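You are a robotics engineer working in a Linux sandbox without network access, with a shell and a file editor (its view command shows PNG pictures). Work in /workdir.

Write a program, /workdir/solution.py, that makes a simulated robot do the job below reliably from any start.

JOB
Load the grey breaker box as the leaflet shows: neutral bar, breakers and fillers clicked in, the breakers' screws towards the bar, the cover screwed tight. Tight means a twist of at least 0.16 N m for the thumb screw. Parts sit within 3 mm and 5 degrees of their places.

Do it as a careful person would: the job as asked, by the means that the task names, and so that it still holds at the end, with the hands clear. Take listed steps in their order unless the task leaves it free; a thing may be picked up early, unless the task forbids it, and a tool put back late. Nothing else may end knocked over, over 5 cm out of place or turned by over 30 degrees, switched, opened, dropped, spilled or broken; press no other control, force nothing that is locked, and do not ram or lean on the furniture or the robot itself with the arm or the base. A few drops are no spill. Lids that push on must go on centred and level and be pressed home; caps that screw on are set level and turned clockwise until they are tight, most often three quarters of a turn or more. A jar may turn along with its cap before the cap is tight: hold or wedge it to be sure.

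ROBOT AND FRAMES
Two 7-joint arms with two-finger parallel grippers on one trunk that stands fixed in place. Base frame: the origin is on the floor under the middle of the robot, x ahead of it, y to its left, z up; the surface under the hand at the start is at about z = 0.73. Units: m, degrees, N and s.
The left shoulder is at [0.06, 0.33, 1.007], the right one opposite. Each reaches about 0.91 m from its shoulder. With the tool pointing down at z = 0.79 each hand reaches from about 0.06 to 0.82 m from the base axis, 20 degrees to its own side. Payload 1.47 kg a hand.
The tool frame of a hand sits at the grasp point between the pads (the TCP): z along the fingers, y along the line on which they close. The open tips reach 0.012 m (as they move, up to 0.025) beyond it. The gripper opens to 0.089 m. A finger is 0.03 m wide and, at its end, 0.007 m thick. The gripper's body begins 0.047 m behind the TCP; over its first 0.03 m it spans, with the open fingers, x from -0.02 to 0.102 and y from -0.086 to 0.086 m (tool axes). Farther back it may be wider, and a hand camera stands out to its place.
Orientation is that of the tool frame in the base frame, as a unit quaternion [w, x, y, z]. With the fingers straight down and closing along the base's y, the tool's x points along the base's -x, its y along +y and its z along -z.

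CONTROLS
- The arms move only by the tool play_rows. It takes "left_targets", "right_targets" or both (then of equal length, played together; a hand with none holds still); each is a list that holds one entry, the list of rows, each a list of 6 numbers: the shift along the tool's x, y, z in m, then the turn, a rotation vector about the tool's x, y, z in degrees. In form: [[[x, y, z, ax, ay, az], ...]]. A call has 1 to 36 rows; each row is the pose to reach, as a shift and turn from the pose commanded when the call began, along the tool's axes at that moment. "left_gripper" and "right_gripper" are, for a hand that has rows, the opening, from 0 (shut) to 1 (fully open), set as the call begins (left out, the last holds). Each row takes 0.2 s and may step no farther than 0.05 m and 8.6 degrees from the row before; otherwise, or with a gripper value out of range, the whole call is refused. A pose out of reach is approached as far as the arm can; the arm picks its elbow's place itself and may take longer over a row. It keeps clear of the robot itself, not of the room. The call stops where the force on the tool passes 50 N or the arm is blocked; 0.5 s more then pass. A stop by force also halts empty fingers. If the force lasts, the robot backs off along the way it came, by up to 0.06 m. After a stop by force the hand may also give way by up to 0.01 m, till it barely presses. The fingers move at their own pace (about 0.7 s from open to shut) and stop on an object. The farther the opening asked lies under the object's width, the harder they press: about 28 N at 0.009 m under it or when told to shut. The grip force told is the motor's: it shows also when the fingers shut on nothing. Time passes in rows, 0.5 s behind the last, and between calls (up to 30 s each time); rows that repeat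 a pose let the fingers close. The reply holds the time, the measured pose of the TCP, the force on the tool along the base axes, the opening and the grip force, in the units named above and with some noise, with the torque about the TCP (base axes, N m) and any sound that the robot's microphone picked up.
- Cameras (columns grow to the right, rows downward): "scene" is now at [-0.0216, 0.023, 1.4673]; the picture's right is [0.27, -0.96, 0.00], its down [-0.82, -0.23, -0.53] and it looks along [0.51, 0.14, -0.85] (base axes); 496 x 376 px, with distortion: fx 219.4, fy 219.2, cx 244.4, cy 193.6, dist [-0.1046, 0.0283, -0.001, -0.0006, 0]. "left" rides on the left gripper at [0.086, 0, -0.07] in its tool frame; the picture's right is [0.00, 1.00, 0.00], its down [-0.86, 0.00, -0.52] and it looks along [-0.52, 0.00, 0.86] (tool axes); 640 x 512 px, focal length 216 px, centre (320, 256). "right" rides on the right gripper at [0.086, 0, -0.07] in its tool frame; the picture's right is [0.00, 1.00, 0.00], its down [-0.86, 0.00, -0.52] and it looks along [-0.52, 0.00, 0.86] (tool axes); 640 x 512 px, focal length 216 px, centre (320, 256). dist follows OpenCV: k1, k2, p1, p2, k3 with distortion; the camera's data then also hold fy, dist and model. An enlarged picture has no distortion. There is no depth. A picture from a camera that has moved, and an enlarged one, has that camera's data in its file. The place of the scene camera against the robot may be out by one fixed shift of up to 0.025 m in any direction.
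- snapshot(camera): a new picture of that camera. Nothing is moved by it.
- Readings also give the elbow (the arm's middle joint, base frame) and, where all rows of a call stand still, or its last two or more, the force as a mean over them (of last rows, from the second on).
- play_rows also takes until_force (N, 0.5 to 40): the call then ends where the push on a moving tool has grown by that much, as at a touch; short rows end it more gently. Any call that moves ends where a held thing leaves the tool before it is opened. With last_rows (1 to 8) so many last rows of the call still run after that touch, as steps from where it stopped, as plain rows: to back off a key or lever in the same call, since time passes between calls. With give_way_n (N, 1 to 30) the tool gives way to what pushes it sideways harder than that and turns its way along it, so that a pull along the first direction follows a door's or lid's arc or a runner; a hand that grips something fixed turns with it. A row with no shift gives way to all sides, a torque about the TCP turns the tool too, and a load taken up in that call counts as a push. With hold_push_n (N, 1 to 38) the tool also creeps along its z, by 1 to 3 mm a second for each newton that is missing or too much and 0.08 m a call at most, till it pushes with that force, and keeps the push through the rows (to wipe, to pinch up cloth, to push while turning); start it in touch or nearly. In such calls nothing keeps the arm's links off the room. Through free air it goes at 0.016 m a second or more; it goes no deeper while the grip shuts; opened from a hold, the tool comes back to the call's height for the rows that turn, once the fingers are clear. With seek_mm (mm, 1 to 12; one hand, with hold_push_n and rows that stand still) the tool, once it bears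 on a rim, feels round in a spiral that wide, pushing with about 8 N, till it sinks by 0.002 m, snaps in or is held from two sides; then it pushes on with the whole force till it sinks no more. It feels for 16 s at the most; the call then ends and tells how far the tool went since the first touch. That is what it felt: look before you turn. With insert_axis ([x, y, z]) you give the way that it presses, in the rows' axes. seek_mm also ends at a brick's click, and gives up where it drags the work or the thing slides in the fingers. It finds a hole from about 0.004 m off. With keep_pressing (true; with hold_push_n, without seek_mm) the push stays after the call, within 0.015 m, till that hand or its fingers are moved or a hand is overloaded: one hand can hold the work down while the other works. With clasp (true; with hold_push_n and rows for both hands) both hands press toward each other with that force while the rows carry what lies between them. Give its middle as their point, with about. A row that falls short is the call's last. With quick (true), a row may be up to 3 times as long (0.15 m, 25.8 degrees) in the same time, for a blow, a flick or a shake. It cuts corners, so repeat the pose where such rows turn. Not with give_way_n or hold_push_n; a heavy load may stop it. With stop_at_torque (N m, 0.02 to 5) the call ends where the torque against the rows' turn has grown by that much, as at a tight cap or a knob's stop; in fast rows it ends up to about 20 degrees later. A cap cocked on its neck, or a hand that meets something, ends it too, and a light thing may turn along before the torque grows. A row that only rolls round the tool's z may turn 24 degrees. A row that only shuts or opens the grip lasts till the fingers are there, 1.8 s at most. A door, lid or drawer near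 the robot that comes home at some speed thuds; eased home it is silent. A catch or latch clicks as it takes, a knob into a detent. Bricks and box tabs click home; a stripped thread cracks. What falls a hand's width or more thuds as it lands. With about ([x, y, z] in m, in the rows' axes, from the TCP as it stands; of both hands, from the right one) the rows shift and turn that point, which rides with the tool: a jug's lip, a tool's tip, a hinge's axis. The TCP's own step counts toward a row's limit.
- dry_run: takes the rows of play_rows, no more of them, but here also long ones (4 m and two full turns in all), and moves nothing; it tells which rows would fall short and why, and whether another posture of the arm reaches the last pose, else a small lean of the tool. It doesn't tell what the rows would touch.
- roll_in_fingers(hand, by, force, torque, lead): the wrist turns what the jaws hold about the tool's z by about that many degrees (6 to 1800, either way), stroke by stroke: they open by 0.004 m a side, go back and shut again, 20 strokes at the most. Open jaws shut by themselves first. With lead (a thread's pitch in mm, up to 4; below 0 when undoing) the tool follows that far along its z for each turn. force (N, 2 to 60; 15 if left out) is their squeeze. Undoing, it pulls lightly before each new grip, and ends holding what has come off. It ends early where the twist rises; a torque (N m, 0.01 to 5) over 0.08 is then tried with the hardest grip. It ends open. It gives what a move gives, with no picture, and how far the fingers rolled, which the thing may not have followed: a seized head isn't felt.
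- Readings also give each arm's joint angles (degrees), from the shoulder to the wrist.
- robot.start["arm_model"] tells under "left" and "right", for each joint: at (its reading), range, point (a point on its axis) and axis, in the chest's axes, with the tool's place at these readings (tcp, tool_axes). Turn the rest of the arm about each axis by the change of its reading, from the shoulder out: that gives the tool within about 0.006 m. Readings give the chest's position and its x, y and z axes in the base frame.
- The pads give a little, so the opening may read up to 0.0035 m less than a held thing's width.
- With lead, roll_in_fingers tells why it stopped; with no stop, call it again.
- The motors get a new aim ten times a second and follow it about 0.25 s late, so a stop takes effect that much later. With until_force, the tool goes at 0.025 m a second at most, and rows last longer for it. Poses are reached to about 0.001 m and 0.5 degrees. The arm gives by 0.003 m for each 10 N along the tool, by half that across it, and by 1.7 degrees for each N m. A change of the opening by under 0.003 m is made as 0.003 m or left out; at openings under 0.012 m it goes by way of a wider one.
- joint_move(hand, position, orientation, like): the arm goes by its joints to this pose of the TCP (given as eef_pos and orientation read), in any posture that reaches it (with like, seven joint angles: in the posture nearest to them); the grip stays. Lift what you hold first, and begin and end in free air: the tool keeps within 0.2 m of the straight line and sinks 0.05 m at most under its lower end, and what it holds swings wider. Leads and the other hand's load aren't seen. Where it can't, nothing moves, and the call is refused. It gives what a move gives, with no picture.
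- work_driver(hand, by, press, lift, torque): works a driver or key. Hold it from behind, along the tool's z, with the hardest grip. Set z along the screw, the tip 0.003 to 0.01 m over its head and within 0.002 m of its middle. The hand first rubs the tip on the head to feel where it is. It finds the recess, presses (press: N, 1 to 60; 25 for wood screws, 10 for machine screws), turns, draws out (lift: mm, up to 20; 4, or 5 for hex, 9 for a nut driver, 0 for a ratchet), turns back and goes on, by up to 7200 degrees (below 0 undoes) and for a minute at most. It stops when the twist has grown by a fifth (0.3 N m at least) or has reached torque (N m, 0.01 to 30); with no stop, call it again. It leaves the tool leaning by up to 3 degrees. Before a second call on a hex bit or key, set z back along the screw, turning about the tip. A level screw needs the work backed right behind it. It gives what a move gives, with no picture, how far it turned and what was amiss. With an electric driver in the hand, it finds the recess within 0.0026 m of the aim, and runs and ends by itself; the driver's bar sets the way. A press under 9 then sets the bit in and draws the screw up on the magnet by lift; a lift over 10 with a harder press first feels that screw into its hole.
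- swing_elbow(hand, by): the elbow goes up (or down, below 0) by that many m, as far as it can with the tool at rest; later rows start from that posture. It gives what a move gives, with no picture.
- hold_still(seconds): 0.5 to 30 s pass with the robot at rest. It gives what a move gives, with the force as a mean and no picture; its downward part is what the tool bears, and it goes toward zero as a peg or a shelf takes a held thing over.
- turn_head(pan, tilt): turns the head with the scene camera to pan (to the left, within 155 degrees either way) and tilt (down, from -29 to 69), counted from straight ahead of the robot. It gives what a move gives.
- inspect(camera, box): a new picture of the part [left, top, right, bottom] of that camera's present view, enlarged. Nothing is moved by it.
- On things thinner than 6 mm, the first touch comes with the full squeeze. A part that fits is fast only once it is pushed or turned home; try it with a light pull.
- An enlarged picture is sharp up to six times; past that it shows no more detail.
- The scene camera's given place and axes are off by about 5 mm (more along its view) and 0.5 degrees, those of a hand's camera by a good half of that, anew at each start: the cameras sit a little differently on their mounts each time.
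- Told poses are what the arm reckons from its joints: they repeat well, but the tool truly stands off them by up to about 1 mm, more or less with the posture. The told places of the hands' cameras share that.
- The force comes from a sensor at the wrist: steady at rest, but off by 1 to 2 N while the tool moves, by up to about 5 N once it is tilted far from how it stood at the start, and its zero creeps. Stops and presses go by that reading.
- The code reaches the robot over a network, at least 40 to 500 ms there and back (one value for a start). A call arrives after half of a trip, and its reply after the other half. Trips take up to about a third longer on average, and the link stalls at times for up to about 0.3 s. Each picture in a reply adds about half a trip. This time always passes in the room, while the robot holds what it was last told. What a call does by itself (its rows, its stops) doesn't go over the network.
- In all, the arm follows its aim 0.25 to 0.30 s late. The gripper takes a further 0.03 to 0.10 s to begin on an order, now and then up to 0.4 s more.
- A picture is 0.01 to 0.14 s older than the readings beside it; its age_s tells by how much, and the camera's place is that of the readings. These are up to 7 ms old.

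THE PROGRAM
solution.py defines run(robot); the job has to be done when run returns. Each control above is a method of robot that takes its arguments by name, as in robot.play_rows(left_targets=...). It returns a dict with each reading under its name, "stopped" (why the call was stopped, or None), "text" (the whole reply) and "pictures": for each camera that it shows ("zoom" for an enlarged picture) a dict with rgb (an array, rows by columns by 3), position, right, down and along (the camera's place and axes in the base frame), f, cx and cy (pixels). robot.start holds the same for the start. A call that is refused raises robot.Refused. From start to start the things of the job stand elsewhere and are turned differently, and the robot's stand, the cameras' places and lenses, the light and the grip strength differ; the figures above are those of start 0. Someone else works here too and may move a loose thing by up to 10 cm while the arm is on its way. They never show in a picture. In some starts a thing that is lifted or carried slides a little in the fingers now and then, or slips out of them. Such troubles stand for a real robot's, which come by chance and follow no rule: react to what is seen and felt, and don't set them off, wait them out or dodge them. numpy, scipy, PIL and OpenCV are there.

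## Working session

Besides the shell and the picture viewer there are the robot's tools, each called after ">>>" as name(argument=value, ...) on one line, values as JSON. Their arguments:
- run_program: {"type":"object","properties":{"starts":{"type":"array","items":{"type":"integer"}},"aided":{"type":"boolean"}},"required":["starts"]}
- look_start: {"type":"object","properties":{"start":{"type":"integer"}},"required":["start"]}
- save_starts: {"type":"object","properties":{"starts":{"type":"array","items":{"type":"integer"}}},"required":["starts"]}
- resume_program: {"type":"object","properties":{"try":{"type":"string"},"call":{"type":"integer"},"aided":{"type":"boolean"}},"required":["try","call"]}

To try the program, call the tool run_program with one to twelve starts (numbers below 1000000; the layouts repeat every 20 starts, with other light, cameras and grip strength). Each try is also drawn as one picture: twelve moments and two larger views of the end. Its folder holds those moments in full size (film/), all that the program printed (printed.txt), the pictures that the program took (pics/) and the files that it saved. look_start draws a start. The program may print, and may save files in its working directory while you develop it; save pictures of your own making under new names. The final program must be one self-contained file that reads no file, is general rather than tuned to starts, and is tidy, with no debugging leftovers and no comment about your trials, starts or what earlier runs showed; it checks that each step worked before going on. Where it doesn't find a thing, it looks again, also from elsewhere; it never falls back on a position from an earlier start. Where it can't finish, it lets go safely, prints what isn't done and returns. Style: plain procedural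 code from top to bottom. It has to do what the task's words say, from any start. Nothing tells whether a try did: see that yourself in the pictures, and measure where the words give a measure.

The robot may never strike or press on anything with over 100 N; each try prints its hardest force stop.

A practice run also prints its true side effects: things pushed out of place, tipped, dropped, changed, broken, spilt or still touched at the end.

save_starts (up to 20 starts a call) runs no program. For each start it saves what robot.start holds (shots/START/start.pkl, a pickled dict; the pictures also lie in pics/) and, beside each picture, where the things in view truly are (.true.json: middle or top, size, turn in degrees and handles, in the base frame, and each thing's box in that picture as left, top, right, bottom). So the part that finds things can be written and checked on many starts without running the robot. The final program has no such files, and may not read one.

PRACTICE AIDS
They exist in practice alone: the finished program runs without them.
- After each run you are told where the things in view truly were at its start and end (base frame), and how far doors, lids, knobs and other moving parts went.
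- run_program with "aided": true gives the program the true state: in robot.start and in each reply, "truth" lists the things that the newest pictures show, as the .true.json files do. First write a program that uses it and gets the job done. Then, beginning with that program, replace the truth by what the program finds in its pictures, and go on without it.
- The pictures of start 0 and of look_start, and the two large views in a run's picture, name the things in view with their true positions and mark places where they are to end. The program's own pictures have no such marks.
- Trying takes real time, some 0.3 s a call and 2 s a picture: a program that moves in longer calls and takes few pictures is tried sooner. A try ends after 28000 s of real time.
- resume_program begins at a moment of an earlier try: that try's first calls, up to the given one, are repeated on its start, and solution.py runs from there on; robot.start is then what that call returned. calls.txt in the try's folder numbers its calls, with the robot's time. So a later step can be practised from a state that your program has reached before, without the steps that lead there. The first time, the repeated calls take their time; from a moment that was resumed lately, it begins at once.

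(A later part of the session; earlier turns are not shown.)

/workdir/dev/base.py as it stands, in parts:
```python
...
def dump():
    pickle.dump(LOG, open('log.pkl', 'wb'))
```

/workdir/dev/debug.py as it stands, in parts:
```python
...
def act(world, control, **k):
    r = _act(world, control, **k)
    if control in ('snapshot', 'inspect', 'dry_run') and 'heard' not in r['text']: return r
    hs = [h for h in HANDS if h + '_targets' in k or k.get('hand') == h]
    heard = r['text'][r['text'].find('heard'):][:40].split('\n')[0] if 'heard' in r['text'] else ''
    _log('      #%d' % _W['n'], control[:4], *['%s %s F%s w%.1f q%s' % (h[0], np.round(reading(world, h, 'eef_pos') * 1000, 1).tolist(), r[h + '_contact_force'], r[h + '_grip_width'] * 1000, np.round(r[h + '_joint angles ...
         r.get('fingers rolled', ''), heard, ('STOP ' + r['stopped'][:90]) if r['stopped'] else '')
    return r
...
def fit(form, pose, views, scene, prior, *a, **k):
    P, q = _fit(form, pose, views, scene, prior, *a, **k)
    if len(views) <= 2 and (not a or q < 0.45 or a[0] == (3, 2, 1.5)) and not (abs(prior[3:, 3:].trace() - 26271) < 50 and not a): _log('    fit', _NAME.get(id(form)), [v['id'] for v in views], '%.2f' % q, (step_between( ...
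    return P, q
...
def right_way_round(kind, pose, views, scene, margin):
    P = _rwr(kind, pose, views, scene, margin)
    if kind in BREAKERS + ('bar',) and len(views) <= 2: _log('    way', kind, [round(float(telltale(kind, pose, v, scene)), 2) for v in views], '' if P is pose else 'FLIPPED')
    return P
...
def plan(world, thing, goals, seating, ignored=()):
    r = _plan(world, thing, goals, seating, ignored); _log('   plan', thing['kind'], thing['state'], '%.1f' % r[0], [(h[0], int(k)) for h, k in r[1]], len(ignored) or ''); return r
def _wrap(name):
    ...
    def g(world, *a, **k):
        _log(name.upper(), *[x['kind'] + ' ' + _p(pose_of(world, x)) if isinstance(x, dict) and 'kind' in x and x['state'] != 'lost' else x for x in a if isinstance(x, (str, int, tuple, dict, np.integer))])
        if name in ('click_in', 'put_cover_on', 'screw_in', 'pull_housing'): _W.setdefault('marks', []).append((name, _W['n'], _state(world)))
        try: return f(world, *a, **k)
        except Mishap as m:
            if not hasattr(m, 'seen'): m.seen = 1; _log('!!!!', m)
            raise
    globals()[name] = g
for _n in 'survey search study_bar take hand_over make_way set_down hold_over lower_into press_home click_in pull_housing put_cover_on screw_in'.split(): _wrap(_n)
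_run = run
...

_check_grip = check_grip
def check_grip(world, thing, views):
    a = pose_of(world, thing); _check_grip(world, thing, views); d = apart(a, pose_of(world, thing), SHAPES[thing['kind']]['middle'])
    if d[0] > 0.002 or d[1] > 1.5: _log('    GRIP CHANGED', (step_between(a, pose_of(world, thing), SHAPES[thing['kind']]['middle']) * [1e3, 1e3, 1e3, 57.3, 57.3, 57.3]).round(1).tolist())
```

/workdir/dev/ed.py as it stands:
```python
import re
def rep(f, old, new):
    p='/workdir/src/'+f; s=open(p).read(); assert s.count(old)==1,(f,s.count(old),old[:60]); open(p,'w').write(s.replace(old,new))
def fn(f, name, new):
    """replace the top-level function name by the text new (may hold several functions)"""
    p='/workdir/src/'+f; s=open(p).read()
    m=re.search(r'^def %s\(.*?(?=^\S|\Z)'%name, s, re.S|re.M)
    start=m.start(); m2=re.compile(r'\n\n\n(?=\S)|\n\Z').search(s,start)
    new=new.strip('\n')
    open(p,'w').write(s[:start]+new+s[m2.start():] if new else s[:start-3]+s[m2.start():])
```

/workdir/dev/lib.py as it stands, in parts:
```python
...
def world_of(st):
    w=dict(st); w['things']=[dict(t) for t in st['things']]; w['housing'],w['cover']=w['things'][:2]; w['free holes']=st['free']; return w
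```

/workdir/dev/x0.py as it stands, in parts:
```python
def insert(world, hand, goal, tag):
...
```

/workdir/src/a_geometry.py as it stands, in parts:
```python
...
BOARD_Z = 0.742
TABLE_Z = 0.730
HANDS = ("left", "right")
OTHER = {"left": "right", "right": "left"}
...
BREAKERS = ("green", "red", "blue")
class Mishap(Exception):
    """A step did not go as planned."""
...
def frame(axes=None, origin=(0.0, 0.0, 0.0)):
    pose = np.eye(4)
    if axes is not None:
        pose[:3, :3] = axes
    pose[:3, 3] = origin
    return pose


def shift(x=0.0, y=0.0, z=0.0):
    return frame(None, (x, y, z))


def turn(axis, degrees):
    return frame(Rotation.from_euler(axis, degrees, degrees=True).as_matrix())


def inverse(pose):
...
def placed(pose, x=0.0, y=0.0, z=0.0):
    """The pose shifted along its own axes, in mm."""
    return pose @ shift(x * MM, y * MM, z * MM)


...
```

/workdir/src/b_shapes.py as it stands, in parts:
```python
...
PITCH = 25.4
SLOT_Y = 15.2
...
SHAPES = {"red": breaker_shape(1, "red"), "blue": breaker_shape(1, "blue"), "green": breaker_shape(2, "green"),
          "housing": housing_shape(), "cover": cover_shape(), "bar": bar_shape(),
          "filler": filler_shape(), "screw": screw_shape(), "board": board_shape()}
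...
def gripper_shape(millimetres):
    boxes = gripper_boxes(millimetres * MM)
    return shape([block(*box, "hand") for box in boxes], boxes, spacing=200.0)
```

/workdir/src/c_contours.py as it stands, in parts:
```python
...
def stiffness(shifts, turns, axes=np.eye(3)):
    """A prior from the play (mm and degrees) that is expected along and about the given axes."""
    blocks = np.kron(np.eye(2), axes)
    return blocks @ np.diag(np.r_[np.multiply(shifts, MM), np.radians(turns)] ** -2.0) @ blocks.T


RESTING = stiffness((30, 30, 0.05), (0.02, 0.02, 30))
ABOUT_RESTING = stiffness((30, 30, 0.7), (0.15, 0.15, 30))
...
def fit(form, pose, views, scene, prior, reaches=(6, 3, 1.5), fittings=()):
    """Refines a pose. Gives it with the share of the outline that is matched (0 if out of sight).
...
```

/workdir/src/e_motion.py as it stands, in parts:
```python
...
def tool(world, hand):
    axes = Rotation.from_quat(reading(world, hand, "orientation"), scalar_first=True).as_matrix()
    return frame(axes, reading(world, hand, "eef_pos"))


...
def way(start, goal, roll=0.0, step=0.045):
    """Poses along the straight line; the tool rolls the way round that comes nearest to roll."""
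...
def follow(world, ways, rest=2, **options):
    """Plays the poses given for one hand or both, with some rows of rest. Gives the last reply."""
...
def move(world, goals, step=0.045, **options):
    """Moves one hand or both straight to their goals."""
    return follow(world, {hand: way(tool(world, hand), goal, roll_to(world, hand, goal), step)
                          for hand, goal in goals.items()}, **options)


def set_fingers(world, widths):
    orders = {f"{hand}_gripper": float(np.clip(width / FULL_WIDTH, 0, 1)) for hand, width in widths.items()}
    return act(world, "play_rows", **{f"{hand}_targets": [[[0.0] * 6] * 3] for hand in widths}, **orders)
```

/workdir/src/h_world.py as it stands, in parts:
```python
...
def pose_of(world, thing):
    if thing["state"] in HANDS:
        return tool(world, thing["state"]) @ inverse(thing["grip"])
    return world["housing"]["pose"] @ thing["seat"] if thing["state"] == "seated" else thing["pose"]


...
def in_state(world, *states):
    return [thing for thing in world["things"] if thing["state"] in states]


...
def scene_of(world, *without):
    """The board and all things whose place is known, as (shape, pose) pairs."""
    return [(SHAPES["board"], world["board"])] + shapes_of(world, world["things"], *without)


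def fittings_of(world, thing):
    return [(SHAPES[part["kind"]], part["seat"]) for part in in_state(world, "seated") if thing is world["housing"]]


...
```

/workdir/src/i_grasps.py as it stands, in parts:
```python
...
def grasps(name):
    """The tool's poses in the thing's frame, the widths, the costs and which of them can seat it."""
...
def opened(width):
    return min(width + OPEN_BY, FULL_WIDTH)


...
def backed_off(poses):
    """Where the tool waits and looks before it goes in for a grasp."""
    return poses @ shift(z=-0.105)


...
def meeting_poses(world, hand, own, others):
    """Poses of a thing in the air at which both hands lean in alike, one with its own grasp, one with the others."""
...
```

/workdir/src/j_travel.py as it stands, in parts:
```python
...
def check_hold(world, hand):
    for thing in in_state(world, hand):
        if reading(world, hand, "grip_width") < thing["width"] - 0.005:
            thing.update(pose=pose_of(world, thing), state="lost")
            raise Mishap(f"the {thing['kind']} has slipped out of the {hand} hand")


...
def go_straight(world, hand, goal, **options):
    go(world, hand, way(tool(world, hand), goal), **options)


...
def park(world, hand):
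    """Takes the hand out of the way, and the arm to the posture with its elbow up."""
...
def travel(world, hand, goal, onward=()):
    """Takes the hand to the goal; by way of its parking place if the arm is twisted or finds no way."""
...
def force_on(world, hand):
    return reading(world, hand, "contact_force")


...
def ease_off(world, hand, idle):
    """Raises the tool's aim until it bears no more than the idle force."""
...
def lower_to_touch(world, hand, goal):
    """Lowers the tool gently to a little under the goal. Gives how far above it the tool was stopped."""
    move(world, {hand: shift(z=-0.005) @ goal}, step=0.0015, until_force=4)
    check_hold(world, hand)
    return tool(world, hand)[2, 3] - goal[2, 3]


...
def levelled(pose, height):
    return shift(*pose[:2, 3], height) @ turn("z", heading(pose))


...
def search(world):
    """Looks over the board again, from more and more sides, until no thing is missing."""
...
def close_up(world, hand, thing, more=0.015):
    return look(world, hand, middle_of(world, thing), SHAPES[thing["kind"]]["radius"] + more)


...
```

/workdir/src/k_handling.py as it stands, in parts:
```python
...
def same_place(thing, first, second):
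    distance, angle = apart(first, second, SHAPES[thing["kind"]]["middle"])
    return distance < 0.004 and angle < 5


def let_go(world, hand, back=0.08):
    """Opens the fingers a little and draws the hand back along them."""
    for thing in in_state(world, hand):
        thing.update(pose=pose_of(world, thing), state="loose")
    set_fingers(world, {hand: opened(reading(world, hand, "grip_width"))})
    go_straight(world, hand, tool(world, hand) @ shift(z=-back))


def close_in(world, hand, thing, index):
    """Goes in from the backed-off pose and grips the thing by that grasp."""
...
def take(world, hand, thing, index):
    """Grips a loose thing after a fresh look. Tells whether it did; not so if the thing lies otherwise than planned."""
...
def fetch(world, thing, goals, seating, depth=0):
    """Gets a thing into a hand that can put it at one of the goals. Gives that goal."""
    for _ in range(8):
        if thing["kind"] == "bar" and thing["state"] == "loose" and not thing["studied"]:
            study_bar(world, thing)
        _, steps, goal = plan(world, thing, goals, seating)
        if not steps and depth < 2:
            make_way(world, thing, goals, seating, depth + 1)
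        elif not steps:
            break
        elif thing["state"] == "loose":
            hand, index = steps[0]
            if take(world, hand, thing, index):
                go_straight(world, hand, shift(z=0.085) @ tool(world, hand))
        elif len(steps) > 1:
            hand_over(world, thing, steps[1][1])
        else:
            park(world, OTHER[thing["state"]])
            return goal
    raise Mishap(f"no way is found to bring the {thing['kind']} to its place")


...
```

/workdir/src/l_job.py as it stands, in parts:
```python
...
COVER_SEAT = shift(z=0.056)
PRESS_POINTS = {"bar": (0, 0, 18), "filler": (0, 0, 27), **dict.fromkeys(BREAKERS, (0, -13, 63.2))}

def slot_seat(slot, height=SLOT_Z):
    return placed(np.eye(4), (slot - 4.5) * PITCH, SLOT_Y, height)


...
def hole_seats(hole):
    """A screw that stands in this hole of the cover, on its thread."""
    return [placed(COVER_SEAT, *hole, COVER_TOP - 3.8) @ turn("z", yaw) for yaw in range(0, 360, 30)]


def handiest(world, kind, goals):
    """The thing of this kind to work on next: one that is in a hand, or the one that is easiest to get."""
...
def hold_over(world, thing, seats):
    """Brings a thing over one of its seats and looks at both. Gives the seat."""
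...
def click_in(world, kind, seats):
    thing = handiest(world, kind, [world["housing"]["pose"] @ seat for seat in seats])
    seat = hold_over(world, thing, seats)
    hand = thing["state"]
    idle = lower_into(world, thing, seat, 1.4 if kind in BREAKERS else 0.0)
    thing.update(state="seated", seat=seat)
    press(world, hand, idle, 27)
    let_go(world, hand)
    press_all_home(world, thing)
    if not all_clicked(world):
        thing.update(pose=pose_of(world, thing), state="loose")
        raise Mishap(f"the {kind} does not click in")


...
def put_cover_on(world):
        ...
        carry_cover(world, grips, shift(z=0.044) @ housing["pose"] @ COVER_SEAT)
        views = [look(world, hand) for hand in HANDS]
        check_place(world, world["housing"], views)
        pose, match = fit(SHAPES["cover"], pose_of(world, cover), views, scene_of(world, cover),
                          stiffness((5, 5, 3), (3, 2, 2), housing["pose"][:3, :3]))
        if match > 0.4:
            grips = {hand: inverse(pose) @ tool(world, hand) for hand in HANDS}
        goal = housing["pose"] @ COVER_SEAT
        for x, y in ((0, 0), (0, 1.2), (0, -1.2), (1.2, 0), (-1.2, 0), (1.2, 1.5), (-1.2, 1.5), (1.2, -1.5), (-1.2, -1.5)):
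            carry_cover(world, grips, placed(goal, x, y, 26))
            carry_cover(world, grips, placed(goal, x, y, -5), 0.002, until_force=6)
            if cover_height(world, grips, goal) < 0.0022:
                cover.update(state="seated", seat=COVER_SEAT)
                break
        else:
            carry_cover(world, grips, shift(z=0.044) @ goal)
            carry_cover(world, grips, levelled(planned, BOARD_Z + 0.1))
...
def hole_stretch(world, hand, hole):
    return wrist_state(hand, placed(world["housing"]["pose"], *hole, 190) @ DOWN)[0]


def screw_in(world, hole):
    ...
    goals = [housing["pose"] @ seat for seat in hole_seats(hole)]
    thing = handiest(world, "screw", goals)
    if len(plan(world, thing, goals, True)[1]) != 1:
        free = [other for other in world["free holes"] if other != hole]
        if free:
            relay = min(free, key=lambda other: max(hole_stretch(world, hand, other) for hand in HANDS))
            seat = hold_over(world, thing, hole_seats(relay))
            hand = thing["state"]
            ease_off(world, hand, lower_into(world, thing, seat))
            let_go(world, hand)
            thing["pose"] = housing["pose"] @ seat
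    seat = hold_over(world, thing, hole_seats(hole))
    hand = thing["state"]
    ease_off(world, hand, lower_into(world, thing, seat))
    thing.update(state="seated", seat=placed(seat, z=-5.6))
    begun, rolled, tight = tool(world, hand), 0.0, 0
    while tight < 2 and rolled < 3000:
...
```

```bash
cd /workdir && cat > dev/t19.py <<'E'
# gathers the insertions of a batch: views, belief, and where the tool was once the thing had snapped in
exec(open('/workdir/dev/lib.py').read())
import re
out=[]
for d in sorted(sum((glob.glob(f'/workdir/runs/{b}_start*') for b in sys.argv[1:]),[])):
    run=d.split('/')[-1]; V,marks,fin=pickle.load(open(d+'/log.pkl','rb')); L=open(d+'/debug.txt').read().split('\n')
    for i,l in enumerate(L):
        if 'LOWER_INTO' not in l or 'screw' in l: continue
        ids=[eval(re.search(r'\[[0-9, ]*\]',x).group()) for x in L[max(i-12,0):i] if 'fit housing' in x][-1]
        last=None; snap=False; touches=[]; w0=None
        for x in L[i+1:i+80]:
            m=re.search(r'#\d+ play [lr] (\[.*?\]) F(\[.*?\]) w([\d.]+)',x)
            if not m: break
            p,F,w=eval(m[1]),eval(m[2]),float(m[3]); w0=w0 or w
            if w>w0+4: break
            if 'STOP' in x: touches.append(p)
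            snap|='snap' in x
            if snap: last=(p,F)
        nxt=[m for m in marks if m[1]>V[ids[0]]['call']]
        seated=[t for t in (nxt[0][2] if nxt else fin)['things'] if t['state']=='seated']
        held=[k for k,t in enumerate(V[ids[0]]['state']['things']) if t['state'] in HANDS][0]
        after=(nxt[0][2] if nxt else fin)['things'][held]
        out.append(dict(run=run,t=l.split()[0],views=[V[k] for k in ids],last=last,touches=touches,seat=after.get('seat') if after['state']=='seated' else None))
pickle.dump(out,open('/tmp/ins.pkl','wb')); print(len(out),sum(o['last'] is not None and o['seat'] is not None for o in out))
E
python dev/t19.py 017
cat > dev/t20.py <<'E'
exec(open('/workdir/dev/lib.py').read())
D=[o for o in pickle.load(open('/tmp/ins.pkl','rb')) if o['last'] and o['seat'] is not None]
for o in D:
    for v in o['views']: v['rgb']=cv2.imdecode(v['rgb'],1); v['hands']=[(gripper_shape(round(w)),p) for w,p in v['hands']]
def resid(o,est):
    w=world_of(o['views'][0]['state']); t=in_state(w,*HANDS)[0]; own=tool(w,t['state'])
    H,G,q=est(w,t,own,o['views']); goal=H@o['seat']@G
    return (goal[:3,:3].T@(np.array(o['last'][0])/1000-goal[:3,3]))*1000,q,t,(inverse(G)-inverse(t['grip']))[:3,3]*1000
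def hfit(w,views,prior):
    h=w['housing']; return fit(SHAPES['housing'],levelled(h['pose'],BOARD_Z),views,scene_of(w,h,*in_state(w,'seated')),prior,fittings=fittings_of(w,h))[0]
def mkest(play,turns,hp,zs=(0,.005,.01)):
    def est(w,t,own,views):
        sc=scene_of(w,t); f=SHAPES[t['kind']]
        P,q=max((fit(f,own@shift(z=z)@inverse(t['grip']),views[1:],sc,stiffness(play,turns,own[:3,:3]),(4,3,2,1.5)) for z in zs),key=lambda r:r[1]) if play else (pose_of(w,t),0)
        t2=dict(t); t['grip']=inverse(P)@own; H=hfit(w,views,hp); G=t['grip']; t['grip']=t2['grip']
        return H,G,q
    return est
if __name__=='__main__':
  E={'none/rest':mkest(None,None,RESTING),'firm/about':mkest((1.5,.7,.6),(.3,.5,.3),ABOUT_RESTING,(0,)),'zfree/about':mkest((1.5,.7,10),(.3,.5,.3),ABOUT_RESTING),'zfree/rest':mkest((1.5,.7,10),(.3,.5,.3),RESTING)}
  R={k:[resid(o,e) for o in D] for k,e in E.items()}
  for i,o in enumerate(D):
    print(o['run'][-2:],o['t'][:4],R['none/rest'][i][2]['kind'][0],R['none/rest'][i][2]['state'][0],*['%5.1f%5.1f%5.1f |'%tuple(R[k][i][0]) for k in E],'%.2f %.2f'%(R['firm/about'][i][1],R['zfree/about'][i][1]),'%5.1f%5.1f%5.1f'%tuple(R['zfree/about'][i][3]))
E
time python dev/t20.py
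```

```text
83 79
40 154. b r   0.4 -0.4 -0.1 |   0.3 -0.5 -0.6 |   0.5 -0.5 -1.0 |   0.4 -0.5 -0.9 | 0.76 0.75  -0.1 -0.1 -0.7
40 235. g r   1.0  0.2 -0.7 |   0.1 -0.1 -0.4 |  -0.0 -0.1 -0.1 |   0.1 -0.1 -0.2 | 0.73 0.73  -0.8 -0.4  0.5
40 291. r l   3.0  0.4 -9.7 |   2.7  0.7 -9.8 |   1.8  0.4 -0.4 |   1.8  0.4 -0.2 | 0.22 0.77  -1.0 -0.1  9.5
40 356. b l  -1.4 -0.8  0.8 |  -0.8 -0.2  0.2 |  -0.6 -0.2  0.0 |  -0.7 -0.3  0.4 | 0.87 0.87   0.7  0.5 -0.5
40 441. r r   0.1  0.0 -0.4 |   0.1  0.0 -0.7 |   0.1  0.0 -0.7 |   0.1  0.2 -0.4 | 0.78 0.78   0.1  0.1 -0.0
40 528. r r   1.2 -0.3 -1.0 |   0.6 -0.0 -0.6 |  -0.2 -0.3  0.5 |  -0.2 -0.1  0.6 | 0.70 0.78  -1.4  0.1  1.5
40 593. b l   1.1  0.0 -0.1 |  -0.1 -0.2 -0.4 |  -0.0 -0.2 -0.5 |   0.0 -0.1 -0.2 | 0.80 0.80  -1.1 -0.1 -0.1
40 677. b r   0.1 -0.0 -0.8 |  -0.3 -0.0 -0.7 |  -0.5 -0.0 -0.4 |  -0.3  0.1 -0.4 | 0.79 0.82  -0.4  0.1  0.4
41 230. b r  -0.3 -0.0 -0.9 |   0.3 -0.5  0.3 |   0.0 -0.5  0.8 |   0.3 -0.4 -0.2 | 0.80 0.80   0.5 -0.4  0.8
41 326. g l   0.3 -1.0 -1.5 |   0.5 -1.0 -1.4 |  -0.7 -0.8  0.4 |  -0.7 -0.7  0.7 | 0.60 0.68  -1.0  0.3  2.2
41 376. r l  -0.1  1.4 -0.7 |   0.5  0.9 -0.2 |  -0.0  0.8  0.3 |  -0.0  0.6  0.2 | 0.81 0.84   0.1 -0.8  0.8
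41 468. b l  -0.2  1.0  1.0 |  -0.7  0.7  1.3 |  -0.4  0.8  0.9 |  -0.3  0.5  0.4 | 0.84 0.84  -0.2 -0.4 -0.5
41 549. r l   0.6  0.9 -1.9 |   1.2  1.4 -1.1 |  -0.4  0.9  0.5 |  -0.3  0.8  0.4 | 0.79 0.90  -0.9 -0.1  2.3
41 631. r r   1.1 -0.9 -7.5 |  -0.3 -1.1 -7.8 |  -0.5 -0.9 -0.3 |  -0.6 -1.2  0.1 | 0.36 0.80  -1.8 -0.3  7.5
41 703. b l   0.7  0.8 -2.1 |   1.1  0.9 -1.5 |  -0.1  0.7 -0.0 |  -0.0  0.6 -0.2 | 0.77 0.84  -0.6 -0.2  1.9
41 780. b r  -0.1 -0.2  0.3 |  -0.2 -0.2  0.2 |  -0.4 -0.1  0.5 |  -0.5 -0.4  0.8 | 0.82 0.84  -0.2 -0.0  0.5
42 139. b r  -0.8  0.4  0.3 |   0.1  0.2  0.1 |   0.2  0.2 -0.2 |  -0.0  0.3 -0.3 | 0.79 0.80   0.7 -0.1 -0.5
42 303. r l  -0.7  0.6  0.7 |  -0.9  0.4  0.7 |  -0.6  0.5  0.3 |  -0.6  0.3  0.1 | 0.87 0.88   0.1 -0.3 -0.6
42 351. b l   0.8  1.0  1.1 |  -0.8  0.8  0.7 |  -0.2  1.0  0.1 |  -0.2  0.8  0.1 | 0.82 0.83  -0.8 -0.2 -1.0
42 397. r l  -0.1  0.8  0.1 |  -0.6  0.8  0.2 |  -0.4  0.8  0.1 |  -0.4  0.7 -0.0 | 0.86 0.87  -0.2 -0.1 -0.2
42 474. r l  -0.4  1.0 -0.1 |   0.2  0.7  0.3 |  -0.3  0.6  1.0 |  -0.4  0.6  1.0 | 0.84 0.89  -0.0 -0.5  1.0
42 531. b r   0.2 -0.5  1.1 |  -0.4 -0.2  0.7 |  -0.5 -0.2  0.8 |  -0.6 -0.4  1.2 | 0.81 0.82  -0.7  0.3  0.1
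42 619. b r  -0.9 -0.4 -4.8 |  -0.4 -0.7 -5.0 |  -1.3 -0.3  0.5 |  -1.4 -0.4  1.0 | 0.32 0.72  -0.8 -0.0  5.8
43 169. b r   0.4  0.1  0.5 |   0.5 -0.1  0.7 |   1.0 -0.1  0.0 |   1.0 -0.1 -0.5 | 0.80 0.81   0.5 -0.2 -1.1
43 257. g r  -0.6  0.3  0.1 |  -0.3 -0.1  0.4 |  -0.3 -0.1  0.4 |  -0.1  0.1  0.2 | 0.82 0.82   0.6 -0.1 -0.0
43 320. r l  -1.1  0.5  0.0 |  -1.1  1.4  0.3 |  -1.3  1.3  0.5 |  -1.3  1.2  0.4 | 0.87 0.87  -0.2  0.6  0.4
43 373. b l   0.9  0.1 -4.5 |   3.2  1.4 -3.8 |   0.2  1.1  0.2 |   0.1  1.0  0.1 | 0.52 0.84  -0.6  0.7  4.6
43 436. r l   0.0 -0.2  0.8 |  -0.8  0.9  0.6 |  -0.6  0.9  0.4 |  -0.7  0.8  0.5 | 0.81 0.81  -0.5  0.9 -0.3
43 591. r r   1.9 -0.9 -9.0 |   2.0 -0.8 -9.1 |   1.2 -0.5 -0.7 |   1.2 -0.7 -0.5 | 0.26 0.76  -0.6  0.2  8.5
43 655. b l   0.1  0.1 -0.4 |  -0.3  0.6  0.0 |  -0.5  0.6  0.2 |  -0.5  0.6 -0.0 | 0.86 0.87  -0.6  0.5  0.3
43 746. b l  -1.7 -0.5 -0.9 |  -0.4  0.5 -0.4 |  -0.9  0.4  0.3 |  -0.9  0.4  0.2 | 0.80 0.80   0.8  0.9  1.1
44 147. b r   1.2 -0.9 -0.3 |   0.1 -0.7  0.9 |   0.2 -0.7  0.8 |   0.7 -0.7 -0.6 | 0.79 0.78  -0.5  0.3 -0.3
44 211. g l  -0.8  1.8  0.1 |  -0.6  1.3  0.5 |  -0.8  1.3  0.8 |  -0.8  1.2  0.9 | 0.82 0.82   0.2 -0.7  0.7
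44 255. r l  -0.1  1.3  0.7 |  -0.7  0.9  0.1 |  -0.3  1.0 -0.2 |  -0.6  1.0  0.2 | 0.90 0.90  -0.4 -0.3 -0.5
44 293. b l   0.3  2.0  0.5 |  -0.3  1.9  0.3 |  -0.4  1.9  0.4 |  -0.5  1.8  0.6 | 0.86 0.87  -0.8 -0.1  0.1
44 352. r l  -0.8  1.7  0.7 |  -0.3  1.5  0.5 |  -0.5  1.5  0.8 |  -0.8  1.4  1.1 | 0.92 0.93  -0.0 -0.3  0.3
44 446. r l  -0.8  1.2 -0.7 |   0.5  1.0 -0.9 |  -0.4  0.8  0.5 |  -0.8  1.0  1.1 | 0.84 0.89   0.1 -0.3  1.8
44 496. b l  -0.1  1.3  0.6 |  -0.8  0.9  0.0 |  -0.4  1.0 -0.4 |  -0.6  1.1 -0.2 | 0.82 0.83  -0.4 -0.2 -0.8
44 607. b r   0.7 -1.0 -0.9 |   0.3 -0.9 -0.7 |  -0.0 -0.8 -0.3 |  -0.0 -1.0 -0.1 | 0.84 0.85  -0.7 -0.1  0.8
45 276. b r   1.9  0.7 -1.0 |   0.8  0.1 -0.3 |   1.2  0.1 -0.8 |   1.8  0.6 -1.7 | 0.66 0.66  -0.1 -0.1 -0.7
45 349. g r   0.2  0.3 -0.9 |   0.2  0.4 -0.1 |  -0.1  0.3  0.4 |  -0.0  0.3  0.3 | 0.71 0.72  -0.0 -0.1  1.1
45 401. r r   0.6  0.4  0.8 |  -0.1  0.0  0.8 |   0.5  0.2  0.2 |   0.7  0.2 -0.2 | 0.71 0.73   0.1 -0.3 -0.9
45 482. b r   0.3  0.4 -0.7 |   0.3  0.6 -0.5 |   0.3  0.6 -0.6 |   0.5  0.6 -0.8 | 0.82 0.82   0.1  0.1 -0.1
45 560. r r   1.2  0.5 -0.8 |   0.7  0.6 -0.7 |   0.7  0.6 -0.7 |   0.9  0.6 -0.9 | 0.79 0.79  -0.3  0.1 -0.0
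45 722. r l   0.8 -0.5 -1.4 |   0.7  0.0 -1.6 |  -0.2  0.1 -0.4 |  -0.2 -0.1  0.1 | 0.79 0.86  -0.7  0.3  1.5
45 807. b l  -0.8 -1.6 -0.3 |   0.1 -0.1 -0.6 |  -0.2 -0.1 -0.3 |  -0.3 -0.3  0.1 | 0.81 0.83   0.7  1.3  0.4
45 888. b r   0.8  0.4 -0.2 |  -0.1  0.3  0.0 |   0.2  0.3 -0.3 |   0.5  0.4 -0.7 | 0.78 0.78  -0.2 -0.1 -0.5
46 132. b r  -0.7  0.2 -0.0 |   0.0 -0.2  0.2 |  -0.1 -0.2  0.4 |  -0.3 -0.1  0.2 | 0.74 0.75   0.3 -0.3  0.3
46 199. g l  -0.8  0.6 -0.6 |   0.0  0.9  0.1 |  -0.1  0.9  0.3 |   0.0  0.7 -0.1 | 0.81 0.81   1.0 -0.1  0.5
46 243. r l  -0.6  1.0  0.0 |  -0.5  0.7  0.2 |  -0.3  0.8 -0.0 |  -0.3  0.6 -0.3 | 0.90 0.90   0.3 -0.4 -0.3
46 293. b r  -0.3 -0.2  0.4 |  -0.5 -0.3 -0.2 |  -0.5 -0.3 -0.1 |  -0.7 -0.5  0.6 | 0.75 0.75  -0.4 -0.3  0.2
46 338. r r  -0.5 -0.4  0.5 |  -0.5 -0.3  0.2 |  -0.6 -0.3  0.2 |  -0.7 -0.5  0.6 | 0.85 0.84  -0.2 -0.1  0.1
46 415. r r   1.8  0.7  0.2 |   0.6  0.9  0.2 |   0.7  0.9  0.2 |   0.7  0.9  0.1 | 0.88 0.88  -1.0  0.1 -0.1
46 463. b r   0.4 -0.8  0.9 |  -0.1 -0.3  0.2 |  -0.1 -0.4  0.2 |  -0.2 -0.7  0.9 | 0.81 0.82  -0.5  0.2 -0.0
46 552. b r  -1.1 -0.2 -0.8 |   0.1 -0.4 -0.5 |  -0.6 -0.3  0.4 |  -0.7 -0.4  0.9 | 0.81 0.83   0.4 -0.1  1.6
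47 158. b r   1.0 -0.0  1.4 |  -0.6 -0.4  2.3 |   0.6 -0.5  0.7 |   1.5 -0.5 -0.9 | 0.70 0.78   0.4 -0.4 -2.3
47 239. g r   0.2 -0.1 -0.5 |  -0.4 -0.9 -0.1 |  -0.4 -0.9 -0.1 |  -0.2 -0.7 -0.4 | 0.82 0.82  -0.4 -0.3  0.0
47 298. r l  -0.4  0.2  1.3 |  -0.4  0.9  1.0 |  -0.2  0.9  0.8 |  -0.3  0.9  1.0 | 0.87 0.88   0.2  0.6 -0.4
47 348. b l   0.4  0.2 -6.8 |   0.8  0.7 -6.7 |   0.7  0.9  0.3 |   0.7  0.6  0.3 | 0.22 0.85   0.4  0.4  7.0
47 399. r l  -0.3 -0.1  0.3 |  -0.3  0.6  0.5 |  -0.6  0.5  0.8 |  -0.6  0.3  0.7 | 0.89 0.89  -0.3  0.4  0.4
47 480. r l  -0.3 -0.3 -0.6 |  -0.0  0.5 -0.3 |  -0.2  0.5 -0.1 |  -0.2  0.5 -0.2 | 0.87 0.87   0.1  0.8  0.3
47 560. b r   0.5 -0.2 -0.5 |   0.1 -0.5  0.0 |  -0.6 -0.4  0.8 |  -0.6 -0.6  0.7 | 0.80 0.83  -1.0 -0.1  1.2
47 636. b l  -0.6 -0.2 -1.6 |   0.2  0.6 -1.0 |  -0.8  0.5  0.3 |  -0.7  0.5  0.2 | 0.80 0.86  -0.0  0.7  1.7
48 134. b r   0.3 -0.1 -0.1 |   0.4 -0.2  0.4 |   0.4 -0.2  0.3 |   0.4 -0.1 -0.2 | 0.75 0.74  -0.0 -0.0 -0.1
48 233. g l   0.3 -0.4 -1.3 |   0.4 -0.7 -1.3 |  -0.5 -0.6  0.1 |  -0.5 -0.7  0.5 | 0.65 0.78  -0.8 -0.1  1.7
48 288. r l  -0.4  0.5  0.6 |  -0.3  0.8  0.3 |  -0.2  0.9  0.1 |  -0.3  0.8  0.4 | 0.89 0.90   0.2  0.2 -0.2
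48 336. b l   0.5  0.4  0.5 |  -0.4  0.9  0.3 |  -0.0  1.0 -0.1 |  -0.0  0.7 -0.2 | 0.89 0.90  -0.5  0.3 -0.7
48 381. r l   0.7  0.8  0.0 |   0.1  1.4 -0.0 |   0.0  1.3  0.1 |  -0.2  1.2  0.2 | 0.87 0.88  -0.8  0.4  0.2
48 461. r r  -0.1 -0.4 -1.2 |   0.6 -0.4 -1.2 |  -0.4 -0.2  0.0 |  -0.5 -0.5  0.6 | 0.82 0.87  -0.3 -0.0  1.8
48 509. b r  -0.1 -0.4 -0.1 |   0.1 -0.2 -0.3 |  -0.2 -0.1  0.0 |  -0.3 -0.3  0.4 | 0.82 0.82  -0.2  0.3  0.5
48 646. b r   0.4 -0.7  1.0 |  -0.5 -0.8  0.6 |  -0.3 -0.8  0.4 |  -0.4 -0.9  0.7 | 0.85 0.85  -0.9 -0.3 -0.3
49 148. b r   0.2 -0.3  0.5 |  -0.2  0.0  0.9 |   0.5  0.0  0.0 |   0.6  0.0 -0.8 | 0.76 0.78   0.3  0.3 -1.3
49 224. g l  -1.5 -0.5  0.3 |  -1.2 -0.5  0.5 |  -1.1 -0.5  0.4 |  -1.1 -0.4  0.2 | 0.71 0.72  -0.0  0.3 -0.1
49 276. r l  -0.6  1.2  0.7 |  -0.6  0.7  1.0 |  -0.2  0.8  0.5 |  -0.0  0.5 -0.1 | 0.91 0.92   0.6 -0.7 -0.7
49 321. b l  -1.0  1.1  1.2 |  -1.0  0.8  1.4 |  -0.4  0.9  0.8 |  -0.3  0.5  0.1 | 0.90 0.93   0.7 -0.6 -1.0
49 406. r l   0.2  1.6 -0.8 |   0.3  0.9 -0.1 |   0.5  1.0 -0.4 |   0.7  0.6 -1.3 | 0.90 0.89   0.5 -1.0 -0.4
49 489. r r  -1.7 -1.0 -0.9 |   0.2 -0.4 -0.5 |  -0.2 -0.4  0.1 |  -0.1 -0.4 -0.1 | 0.76 0.76   1.8  0.7  0.7
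49 570. b l  -0.8  1.1 -1.1 |  -0.0  0.6  0.1 |  -0.3  0.6  0.4 |   0.0  0.4 -0.7 | 0.90 0.90   0.8 -0.7  0.4
49 675. b l  -0.4 -0.4 -0.3 |  -0.2 -0.3  0.1 |  -0.3 -0.3  0.3 |  -0.2 -0.3  0.0 | 0.85 0.85   0.1  0.1  0.3
real	2m27.332s
user	4m45.618s
sys	0m6.889s
```

```bash
cd /workdir && cat > dev/t21.py <<'E'
__name__='x'; exec(open('/workdir/dev/t20.py').read())
def go(name,e):
  A=[]
  for o in D:
    w=world_of(o['views'][0]['state']); t=in_state(w,*HANDS)[0]; own=tool(w,t['state'])
    H,G,q=e(w,t,own,o['views']); goal=H@o['seat']@G
    r=H[:3,:3].T@(np.array(o['last'][0])/1000-goal[:3,3])*1000
    A.append((*r,np.sign(own[:3,1]@H[:3,1]),t['state']=='left',t['kind']=='bar',np.sign(H[0,1]),H[:3,1]@np.array(o['last'][1]),(inverse(G)-inverse(t['grip']))[2,3]*1000,int(o['run'][-2:]),(inverse(H)@own)[0,3]*1000))
  A=np.array(A,float); print(name)
  for key in sorted({tuple(a[3:7]) for a in A}):
    s=A[(A[:,3:7]==key).all(1)]; print('  tooly,left,bar,facing',np.array(key),len(s),s[:,:3].mean(0).round(2),s[:,:3].std(0).round(2))
  return A
A=go('zfree',mkest((1.5,.7,10),(.3,.5,.3),ABOUT_RESTING)); np.save('/tmp/A.npy',A)
print(A[A[:,8]>3].round(1))
A=go('zfree turn',mkest((1.5,.7,10),(1,3,.3),ABOUT_RESTING))
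print(A[A[:,8]>3].round(1))
E
time python dev/t21.py
```

```text
zfree
  tooly,left,bar,facing [-1.  0.  0. -1.] 9 [ 0.11 -0.16  0.18] [0.35 0.29 0.43]
  tooly,left,bar,facing [-1.  0.  0.  1.] 1 [ 0.68 -0.95 -0.15] [0. 0. 0.]
  tooly,left,bar,facing [-1.  0.  1. -1.] 2 [0.86 0.21 0.89] [0.34 0.29 0.07]
  tooly,left,bar,facing [-1.  1.  0. -1.] 2 [ 0.88 -0.08  0.42] [0.89 0.3  0.06]
  tooly,left,bar,facing [-1.  1.  0.  1.] 33 [-0.31 -0.89 -0.32] [0.37 0.31 0.36]
  tooly,left,bar,facing [1. 0. 0. 1.] 17 [ 0.33 -0.4  -0.19] [0.47 0.27 0.39]
  tooly,left,bar,facing [1. 0. 1. 1.] 8 [-0.36 -0.25 -0.36] [0.31 0.26 0.35]
  tooly,left,bar,facing [ 1.  1.  0. -1.] 3 [ 0.31 -0.04  0.23] [0.22 0.14 0.19]
  tooly,left,bar,facing [1. 1. 0. 1.] 4 [ 0.65 -0.55 -0.31] [0.32 0.17 0.12]
[[  1.8  -0.4   0.4  -1.    1.    0.   -1.   -2.6   9.5  40.  -56.6]
 [  0.5  -0.9   0.3   1.    0.    0.    1.    2.8   7.5  41.   45.1]
 [  1.3  -0.3  -0.5   1.    0.    0.    1.    3.4   5.8  42.   93.6]
 [  0.2  -1.1  -0.2  -1.    1.    0.    1.    3.    4.6  43.  -31.6]
 [ -1.2  -0.5   0.7   1.    0.    0.    1.    2.6   8.5  43.   34.2]
 [  0.7  -0.9  -0.3  -1.    1.    0.    1.    2.9   7.   47.  -33. ]]
zfree turn
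  tooly,left,bar,facing [-1.  0.  0. -1.] 9 [ 0.01 -0.2   0.09] [0.3  0.3  0.47]
  tooly,left,bar,facing [-1.  0.  0.  1.] 1 [ 0.28 -0.89 -0.24] [0. 0. 0.]
  tooly,left,bar,facing [-1.  0.  1. -1.] 2 [0.9  0.24 0.73] [0.29 0.31 0.02]
  tooly,left,bar,facing [-1.  1.  0. -1.] 2 [ 0.53 -0.06  0.47] [0.29 0.28 0.15]
  tooly,left,bar,facing [-1.  1.  0.  1.] 33 [-0.38 -0.9  -0.33] [0.3  0.32 0.35]
  tooly,left,bar,facing [1. 0. 0. 1.] 17 [ 0.48 -0.49 -0.34] [0.49 0.25 0.51]
  tooly,left,bar,facing [1. 0. 1. 1.] 8 [-0.35 -0.25 -0.77] [0.22 0.26 0.32]
  tooly,left,bar,facing [ 1.  1.  0. -1.] 3 [ 0.62 -0.02 -0.  ] [0.15 0.17 0.05]
  tooly,left,bar,facing [1. 1. 0. 1.] 4 [ 0.56 -0.6  -0.27] [0.14 0.14 0.08]
[[  0.8  -0.3   0.3  -1.    1.    0.   -1.   -2.6   9.7  40.  -56.6]
 [ -0.5  -0.9   0.8   1.    0.    0.    1.    2.8   7.2  41.   45.1]
 [  0.5  -0.4  -0.2   1.    0.    0.    1.    3.4   5.6  42.   93.6]
 [ -0.3  -1.3  -0.4  -1.    1.    0.    1.    3.    4.9  43.  -31.6]
 [ -0.6  -0.7   0.5   1.    0.    0.    1.    2.6   8.7  43.   34.2]
 [  0.3  -1.   -0.3  -1.    1.    0.    1.    2.9   7.1  47.  -33. ]]
real	1m22.387s
user	2m39.684s
sys	0m3.555s
```

```bash
cd /workdir && python - <<'E'
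import sys; sys.path.insert(0,'/workdir/dev')
from ed import *
rep('a_geometry.py','TABLE_Z = 0.730\n','')
rep('l_job.py','(slot - 4.5) * PITCH, SLOT_Y, height)','(slot - 4.5) * PITCH, SLOT_Y - 0.4, height)')
fn('j_travel.py','check_grip','''
def check_grip(world, thing, views):
    """Finds how a held thing sits in the fingers: it may have slid along the pads or turned between them."""
    form, scene, own = SHAPES[thing["kind"]], scene_of(world, thing), tool(world, thing["state"])

    def best_fit(play, slips, reaches):
        starts = [own @ shift(x, 0, z) @ turn("y", angle) @ inverse(thing["grip"]) for x, z, angle in slips]
        return max((fit(form, start, views, scene, stiffness(*play, own[:3, :3]), reaches) for start in starts),
                   key=lambda found: found[1])

    play = ((0.6, 0.5, 10), (0.3, 0.5, 0.3)) if thing["kind"] == "screw" else ((1.5, 0.7, 10), (1, 3, 0.3))
    pose, match = best_fit(play, [(0, z, 0) for z in (0, 0.005, 0.01)], (4, 3, 2, 1.5))
    if match < 0.62:
        slips = [(x, z, angle) for x, z in ((0, 0), (0, 0.008), (0.008, 0), (-0.008, 0))
                 for angle in (-24, -12, 0, 12, 24)]
        other, better = best_fit(((10, 1, 10), (0.5, 20, 0.5)), slips, (6, 3, 1.5))
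        if better > match + 0.15:
            pose, match = other, better
    if match > 0.35:
        if thing["kind"] in BREAKERS:
            pose = right_way_round(thing["kind"], pose, views, scene, 0.5)
        thing["grip"] = inverse(pose) @ own
''')
fn('k_handling.py','hand_over','''
def lift(world, thing):
    """Lifts a thing just gripped, unless it is caught. A screw is first turned off any thread."""
    hand = thing["state"]
    start = tool(world, hand) @ turn("z", -25 if thing["kind"] == "screw" and thing["seats"] else 0)
    poses = way(tool(world, hand), start) + way(start, shift(z=0.012) @ start, step=0.005)
    if follow(world, {hand: poses}, rest=0, until_force=10)["stopped"]:
        check_hold(world, hand)
        go_straight(world, hand, start)
        let_go(world, hand)
        raise Mishap(f"the {thing['kind']} is caught")
    go_straight(world, hand, shift(z=0.085) @ start)


def hand_over(world, thing, index):
    """Passes a held thing to the other hand, unless a look shows that it sits otherwise than planned."""
    giver, taker = thing["state"], OTHER[thing["state"]]
    grasp, width = (column[index] for column in grasps(thing["kind"])[:2])
    planned = meeting_poses(world, giver, thing["grip"], grasp[None])[0]
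    park(world, taker)
    set_fingers(world, {taker: opened(width)})
    travel(world, giver, planned @ thing["grip"])
    travel(world, taker, backed_off(planned @ grasp), [planned @ grasp])
    act(world, "hold_still", seconds=0.5)
    check_hold(world, giver)
    check_grip(world, thing, [close_up(world, hand, thing) for hand in HANDS])
    if same_place(thing, planned, pose_of(world, thing)):
        close_in(world, taker, thing, index)
        let_go(world, giver, 0.1)
        check_hold(world, taker)
''')
rep('k_handling.py','''                go_straight(world, hand, shift(z=0.085) @ tool(world, hand))
        elif len''','''                lift(world, thing)
        elif len''')
rep('l_job.py','''PRESS_POINTS = {''','''NEAR_BY = [(0, 0), (1.3, 0), (-1.3, 0), (0, 1.3), (0, -1.3), (1.3, 1.3), (1.3, -1.3), (-1.3, 1.3), (-1.3, -1.3),
           (2.6, 0), (-2.6, 0), (0, 2.6), (0, -2.6)]
PRESS_POINTS = {''')
fn('l_job.py','lower_into','''
def lower_into(world, thing, seat):
    """Lowers a held thing into its seat, feeling round for it. Gives the force on the tool in free air.

    A breaker comes down a little aside from its neighbour. A screw first feels the cover beside its hole.
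    """
    hand, goal = thing["state"], world["housing"]["pose"] @ seat
    aside = 1.4 if thing["kind"] in BREAKERS else 0.0

    def feel(x, y):
        go_straight(world, hand, placed(goal, x, y, 11) @ thing["grip"])
        height = lower_to_touch(world, hand, placed(goal, x, y) @ thing["grip"])
        ease_off(world, hand, idle)
        if height > 0.007:
            go_straight(world, hand, shift(z=0.004) @ tool(world, hand))
        return height

    go_straight(world, hand, placed(goal, aside, 0, 80) @ thing["grip"])
    idle = force_on(world, hand)
    if not move(world, {hand: placed(goal, aside, 0, 13) @ thing["grip"]}, until_force=6)["stopped"]:
        highest = feel(8, 0) - 0.0025 if thing["kind"] == "screw" else 0.003
        for x, y in NEAR_BY[:10] if aside else NEAR_BY:
            if feel(x + aside / 4, y) < highest:
                return idle
    check_hold(world, hand)
    go_straight(world, hand, shift(z=0.085) @ goal @ thing["grip"])
    raise Mishap(f"the {thing['kind']} does not go into its seat")
''')
rep('l_job.py','lower_into(world, thing, seat, 1.4 if kind in BREAKERS else 0.0)','lower_into(world, thing, seat)')
rep('l_job.py','for x, y in ((0, 0), (0, 1.2), (0, -1.2), (1.2, 0), (-1.2, 0), (1.2, 1.5), (-1.2, 1.5), (1.2, -1.5), (-1.2, -1.5)):','for x, y in NEAR_BY:')
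fn('l_job.py','screw_in','''
def screw_standing(world, hole):
    """The loose screw that stands in this hole, if any."""
    place = (world["housing"]["pose"] @ hole_seats(hole)[0])[:3, 3]
    return next((thing for thing in in_state(world, "loose") if thing["kind"] == "screw"
                 and np.linalg.norm(thing["pose"][:3, 3] - place) < 0.008), None)


def hole_goals(world, hole):
    return [world["housing"]["pose"] @ seat for seat in hole_seats(hole)]


def bring_screw(world, hole):
    """Gets a screw to stand in the hole, held from above. A free hole serves to pass it to the other hand."""
    thing = screw_standing(world, hole)
    if thing:
        steps = plan(world, thing, hole_goals(world, hole), True)[1]
        if len(steps) != 1 or not take(world, steps[0][0], thing, steps[0][1]):
            raise Mishap("the screw in the hole cannot be gripped")
        return thing
    thing = handiest(world, "screw", hole_goals(world, hole))
    free = [other for other in world["free holes"] if other != hole and not screw_standing(world, other)]
    if free and not plan(world, thing, hole_goals(world, hole), True)[1]:
        relay = min(free, key=lambda other: max(hole_stretch(world, hand, other) for hand in HANDS))
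        thing = handiest(world, "screw", hole_goals(world, relay))
        seat = hold_over(world, thing, hole_seats(relay))
        lower_into(world, thing, seat)
        let_go(world, thing["state"])
        thing["pose"] = world["housing"]["pose"] @ seat
    lower_into(world, thing, hold_over(world, thing, hole_seats(hole)))
    return thing


def screw_in(world, hole):
    """Sets a screw in the hole and turns it until it is tight, and stays so at a second try."""
    thing = bring_screw(world, hole)
    hand, seat = thing["state"], hole_seats(hole)[0]
    thing.update(state="loose", pose=world["housing"]["pose"] @ seat)
    begun, tight = tool(world, hand), 0
    for _ in range(5):
        move(world, {hand: frame(begun[:3, :3], (*begun[:2, 3], tool(world, hand)[2, 3]))})
        stopped = act(world, "roll_in_fingers", hand=hand, by=1100, lead=1.0, torque=0.25)["stopped"] or ""
        tight = tight + 1 if "twist" in stopped else 0
        if tight == 2 or "nothing" in stopped or begun[2, 3] - tool(world, hand)[2, 3] > 0.008:
            break
    let_go(world, hand)
    if tight < 2:
        raise Mishap("the screw does not draw tight")
    thing.update(state="seated", seat=placed(seat, z=-5.6))
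    world["free holes"].remove(hole)
''')
E
sed -i 's/(3, 2, 1.5)) and not/(4, 3, 2, 1.5)) and not/' dev/debug.py
python dev/res.py 017_start44 10
```

```text
2004 lines
screw_in call 403
```

>>> resume_program(try="017_start44", call=403)

```text
start 44: the program ran to its end; ended at 1270 s after 247 calls; force stops 0; side effects: none; picture: runs/019_start44/film.png
truly, at the start (base frame, m): breaker housing middle [0.492, -0.005, 0.773], turned -92.0 degrees; breaker cover middle [0.503, 0.355, 0.77], turned -92.0 degrees; neutral bar middle [0.281, 0.478, 0.747], turned -127.0 degrees; double breaker middle [0.31, 0.278, 0.767], turned -91.0 degrees; twenty amp breaker middle [0.318, 0.035, 0.778], turned -92.0 degrees; fifteen amp breaker middle [0.321, 0.155, 0.778], turned -92.0 degrees; twenty amp breaker middle [0.346, -0.32, 0.754], turned -150.0 degrees; twenty amp breaker middle [0.323, 0.215, 0.778], turned -92.0 degrees; fifteen amp breaker middle [0.316, -0.025, 0.778], turned -92.0 degrees; fifteen amp breaker middle [0.35, 0.098, 0.754], turned 77.0 degrees; filler plate middle [0.291, -0.173, 0.755], turned 113.0 degrees; filler plate middle [0.31, -0.225, 0.755], turned -92.0 degrees; thumb screw middle [0.464, -0.233, 0.761], turned -92.0 degrees; thumb screw middle [0.515, -0.235, 0.761], turned -92.0 degrees; thumb screw middle [0.462, -0.285, 0.761], turned -92.0 degrees; thumb screw middle [0.514, -0.287, 0.761], turned -92.0 degrees
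truly, at the end (base frame, m): breaker housing middle [0.504, -0.209, 0.792], turned -26.0 degrees; breaker cover middle [0.509, -0.201, 0.83], turned -26.0 degrees; double breaker middle [0.422, -0.147, 0.805], turned -26.0 degrees; twenty amp breaker middle [0.456, -0.164, 0.805], turned -26.0 degrees; fifteen amp breaker middle [0.479, -0.175, 0.805], turned -26.0 degrees; twenty amp breaker middle [0.547, -0.209, 0.805], turned -26.0 degrees; twenty amp breaker middle [0.501, -0.187, 0.805], turned -26.0 degrees; fifteen amp breaker middle [0.57, -0.221, 0.805], turned -26.0 degrees; fifteen amp breaker middle [0.592, -0.232, 0.805], turned -27.0 degrees; filler plate middle [0.292, -0.173, 0.755], turned 113.0 degrees; filler plate middle [0.31, -0.225, 0.755], turned -92.0 degrees; thumb screw middle [0.408, -0.073, 0.812], turned 42.0 degrees; thumb screw middle [0.346, -0.197, 0.85], turned -178.0 degrees; panel kit board middle [0.42, 0.102, 0.746], turned -92.0 degrees; leaflet middle [0.773, 0.207, 0.863], turned -96.0 degrees
Trying again: the screw does not go into its seat
Trying again: the housing is not where it was
Trying again: the screw has slipped out of the right hand
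Trying again: the housing or the cover is not to be seen
Trying again: the housing or the cover is not to be seen
Trying again: the housing or the cover is not to be seen
Trying again: the housing or the cover is not to be seen
Stopped: the housing or the cover is not to be seen. Not done: thumb screw 2, thumb screw 3, thumb screw 4, filler in slot 6, filler in slot 10.
calls 650 views 100 clock 1269.7 real 1017 seated 10
```

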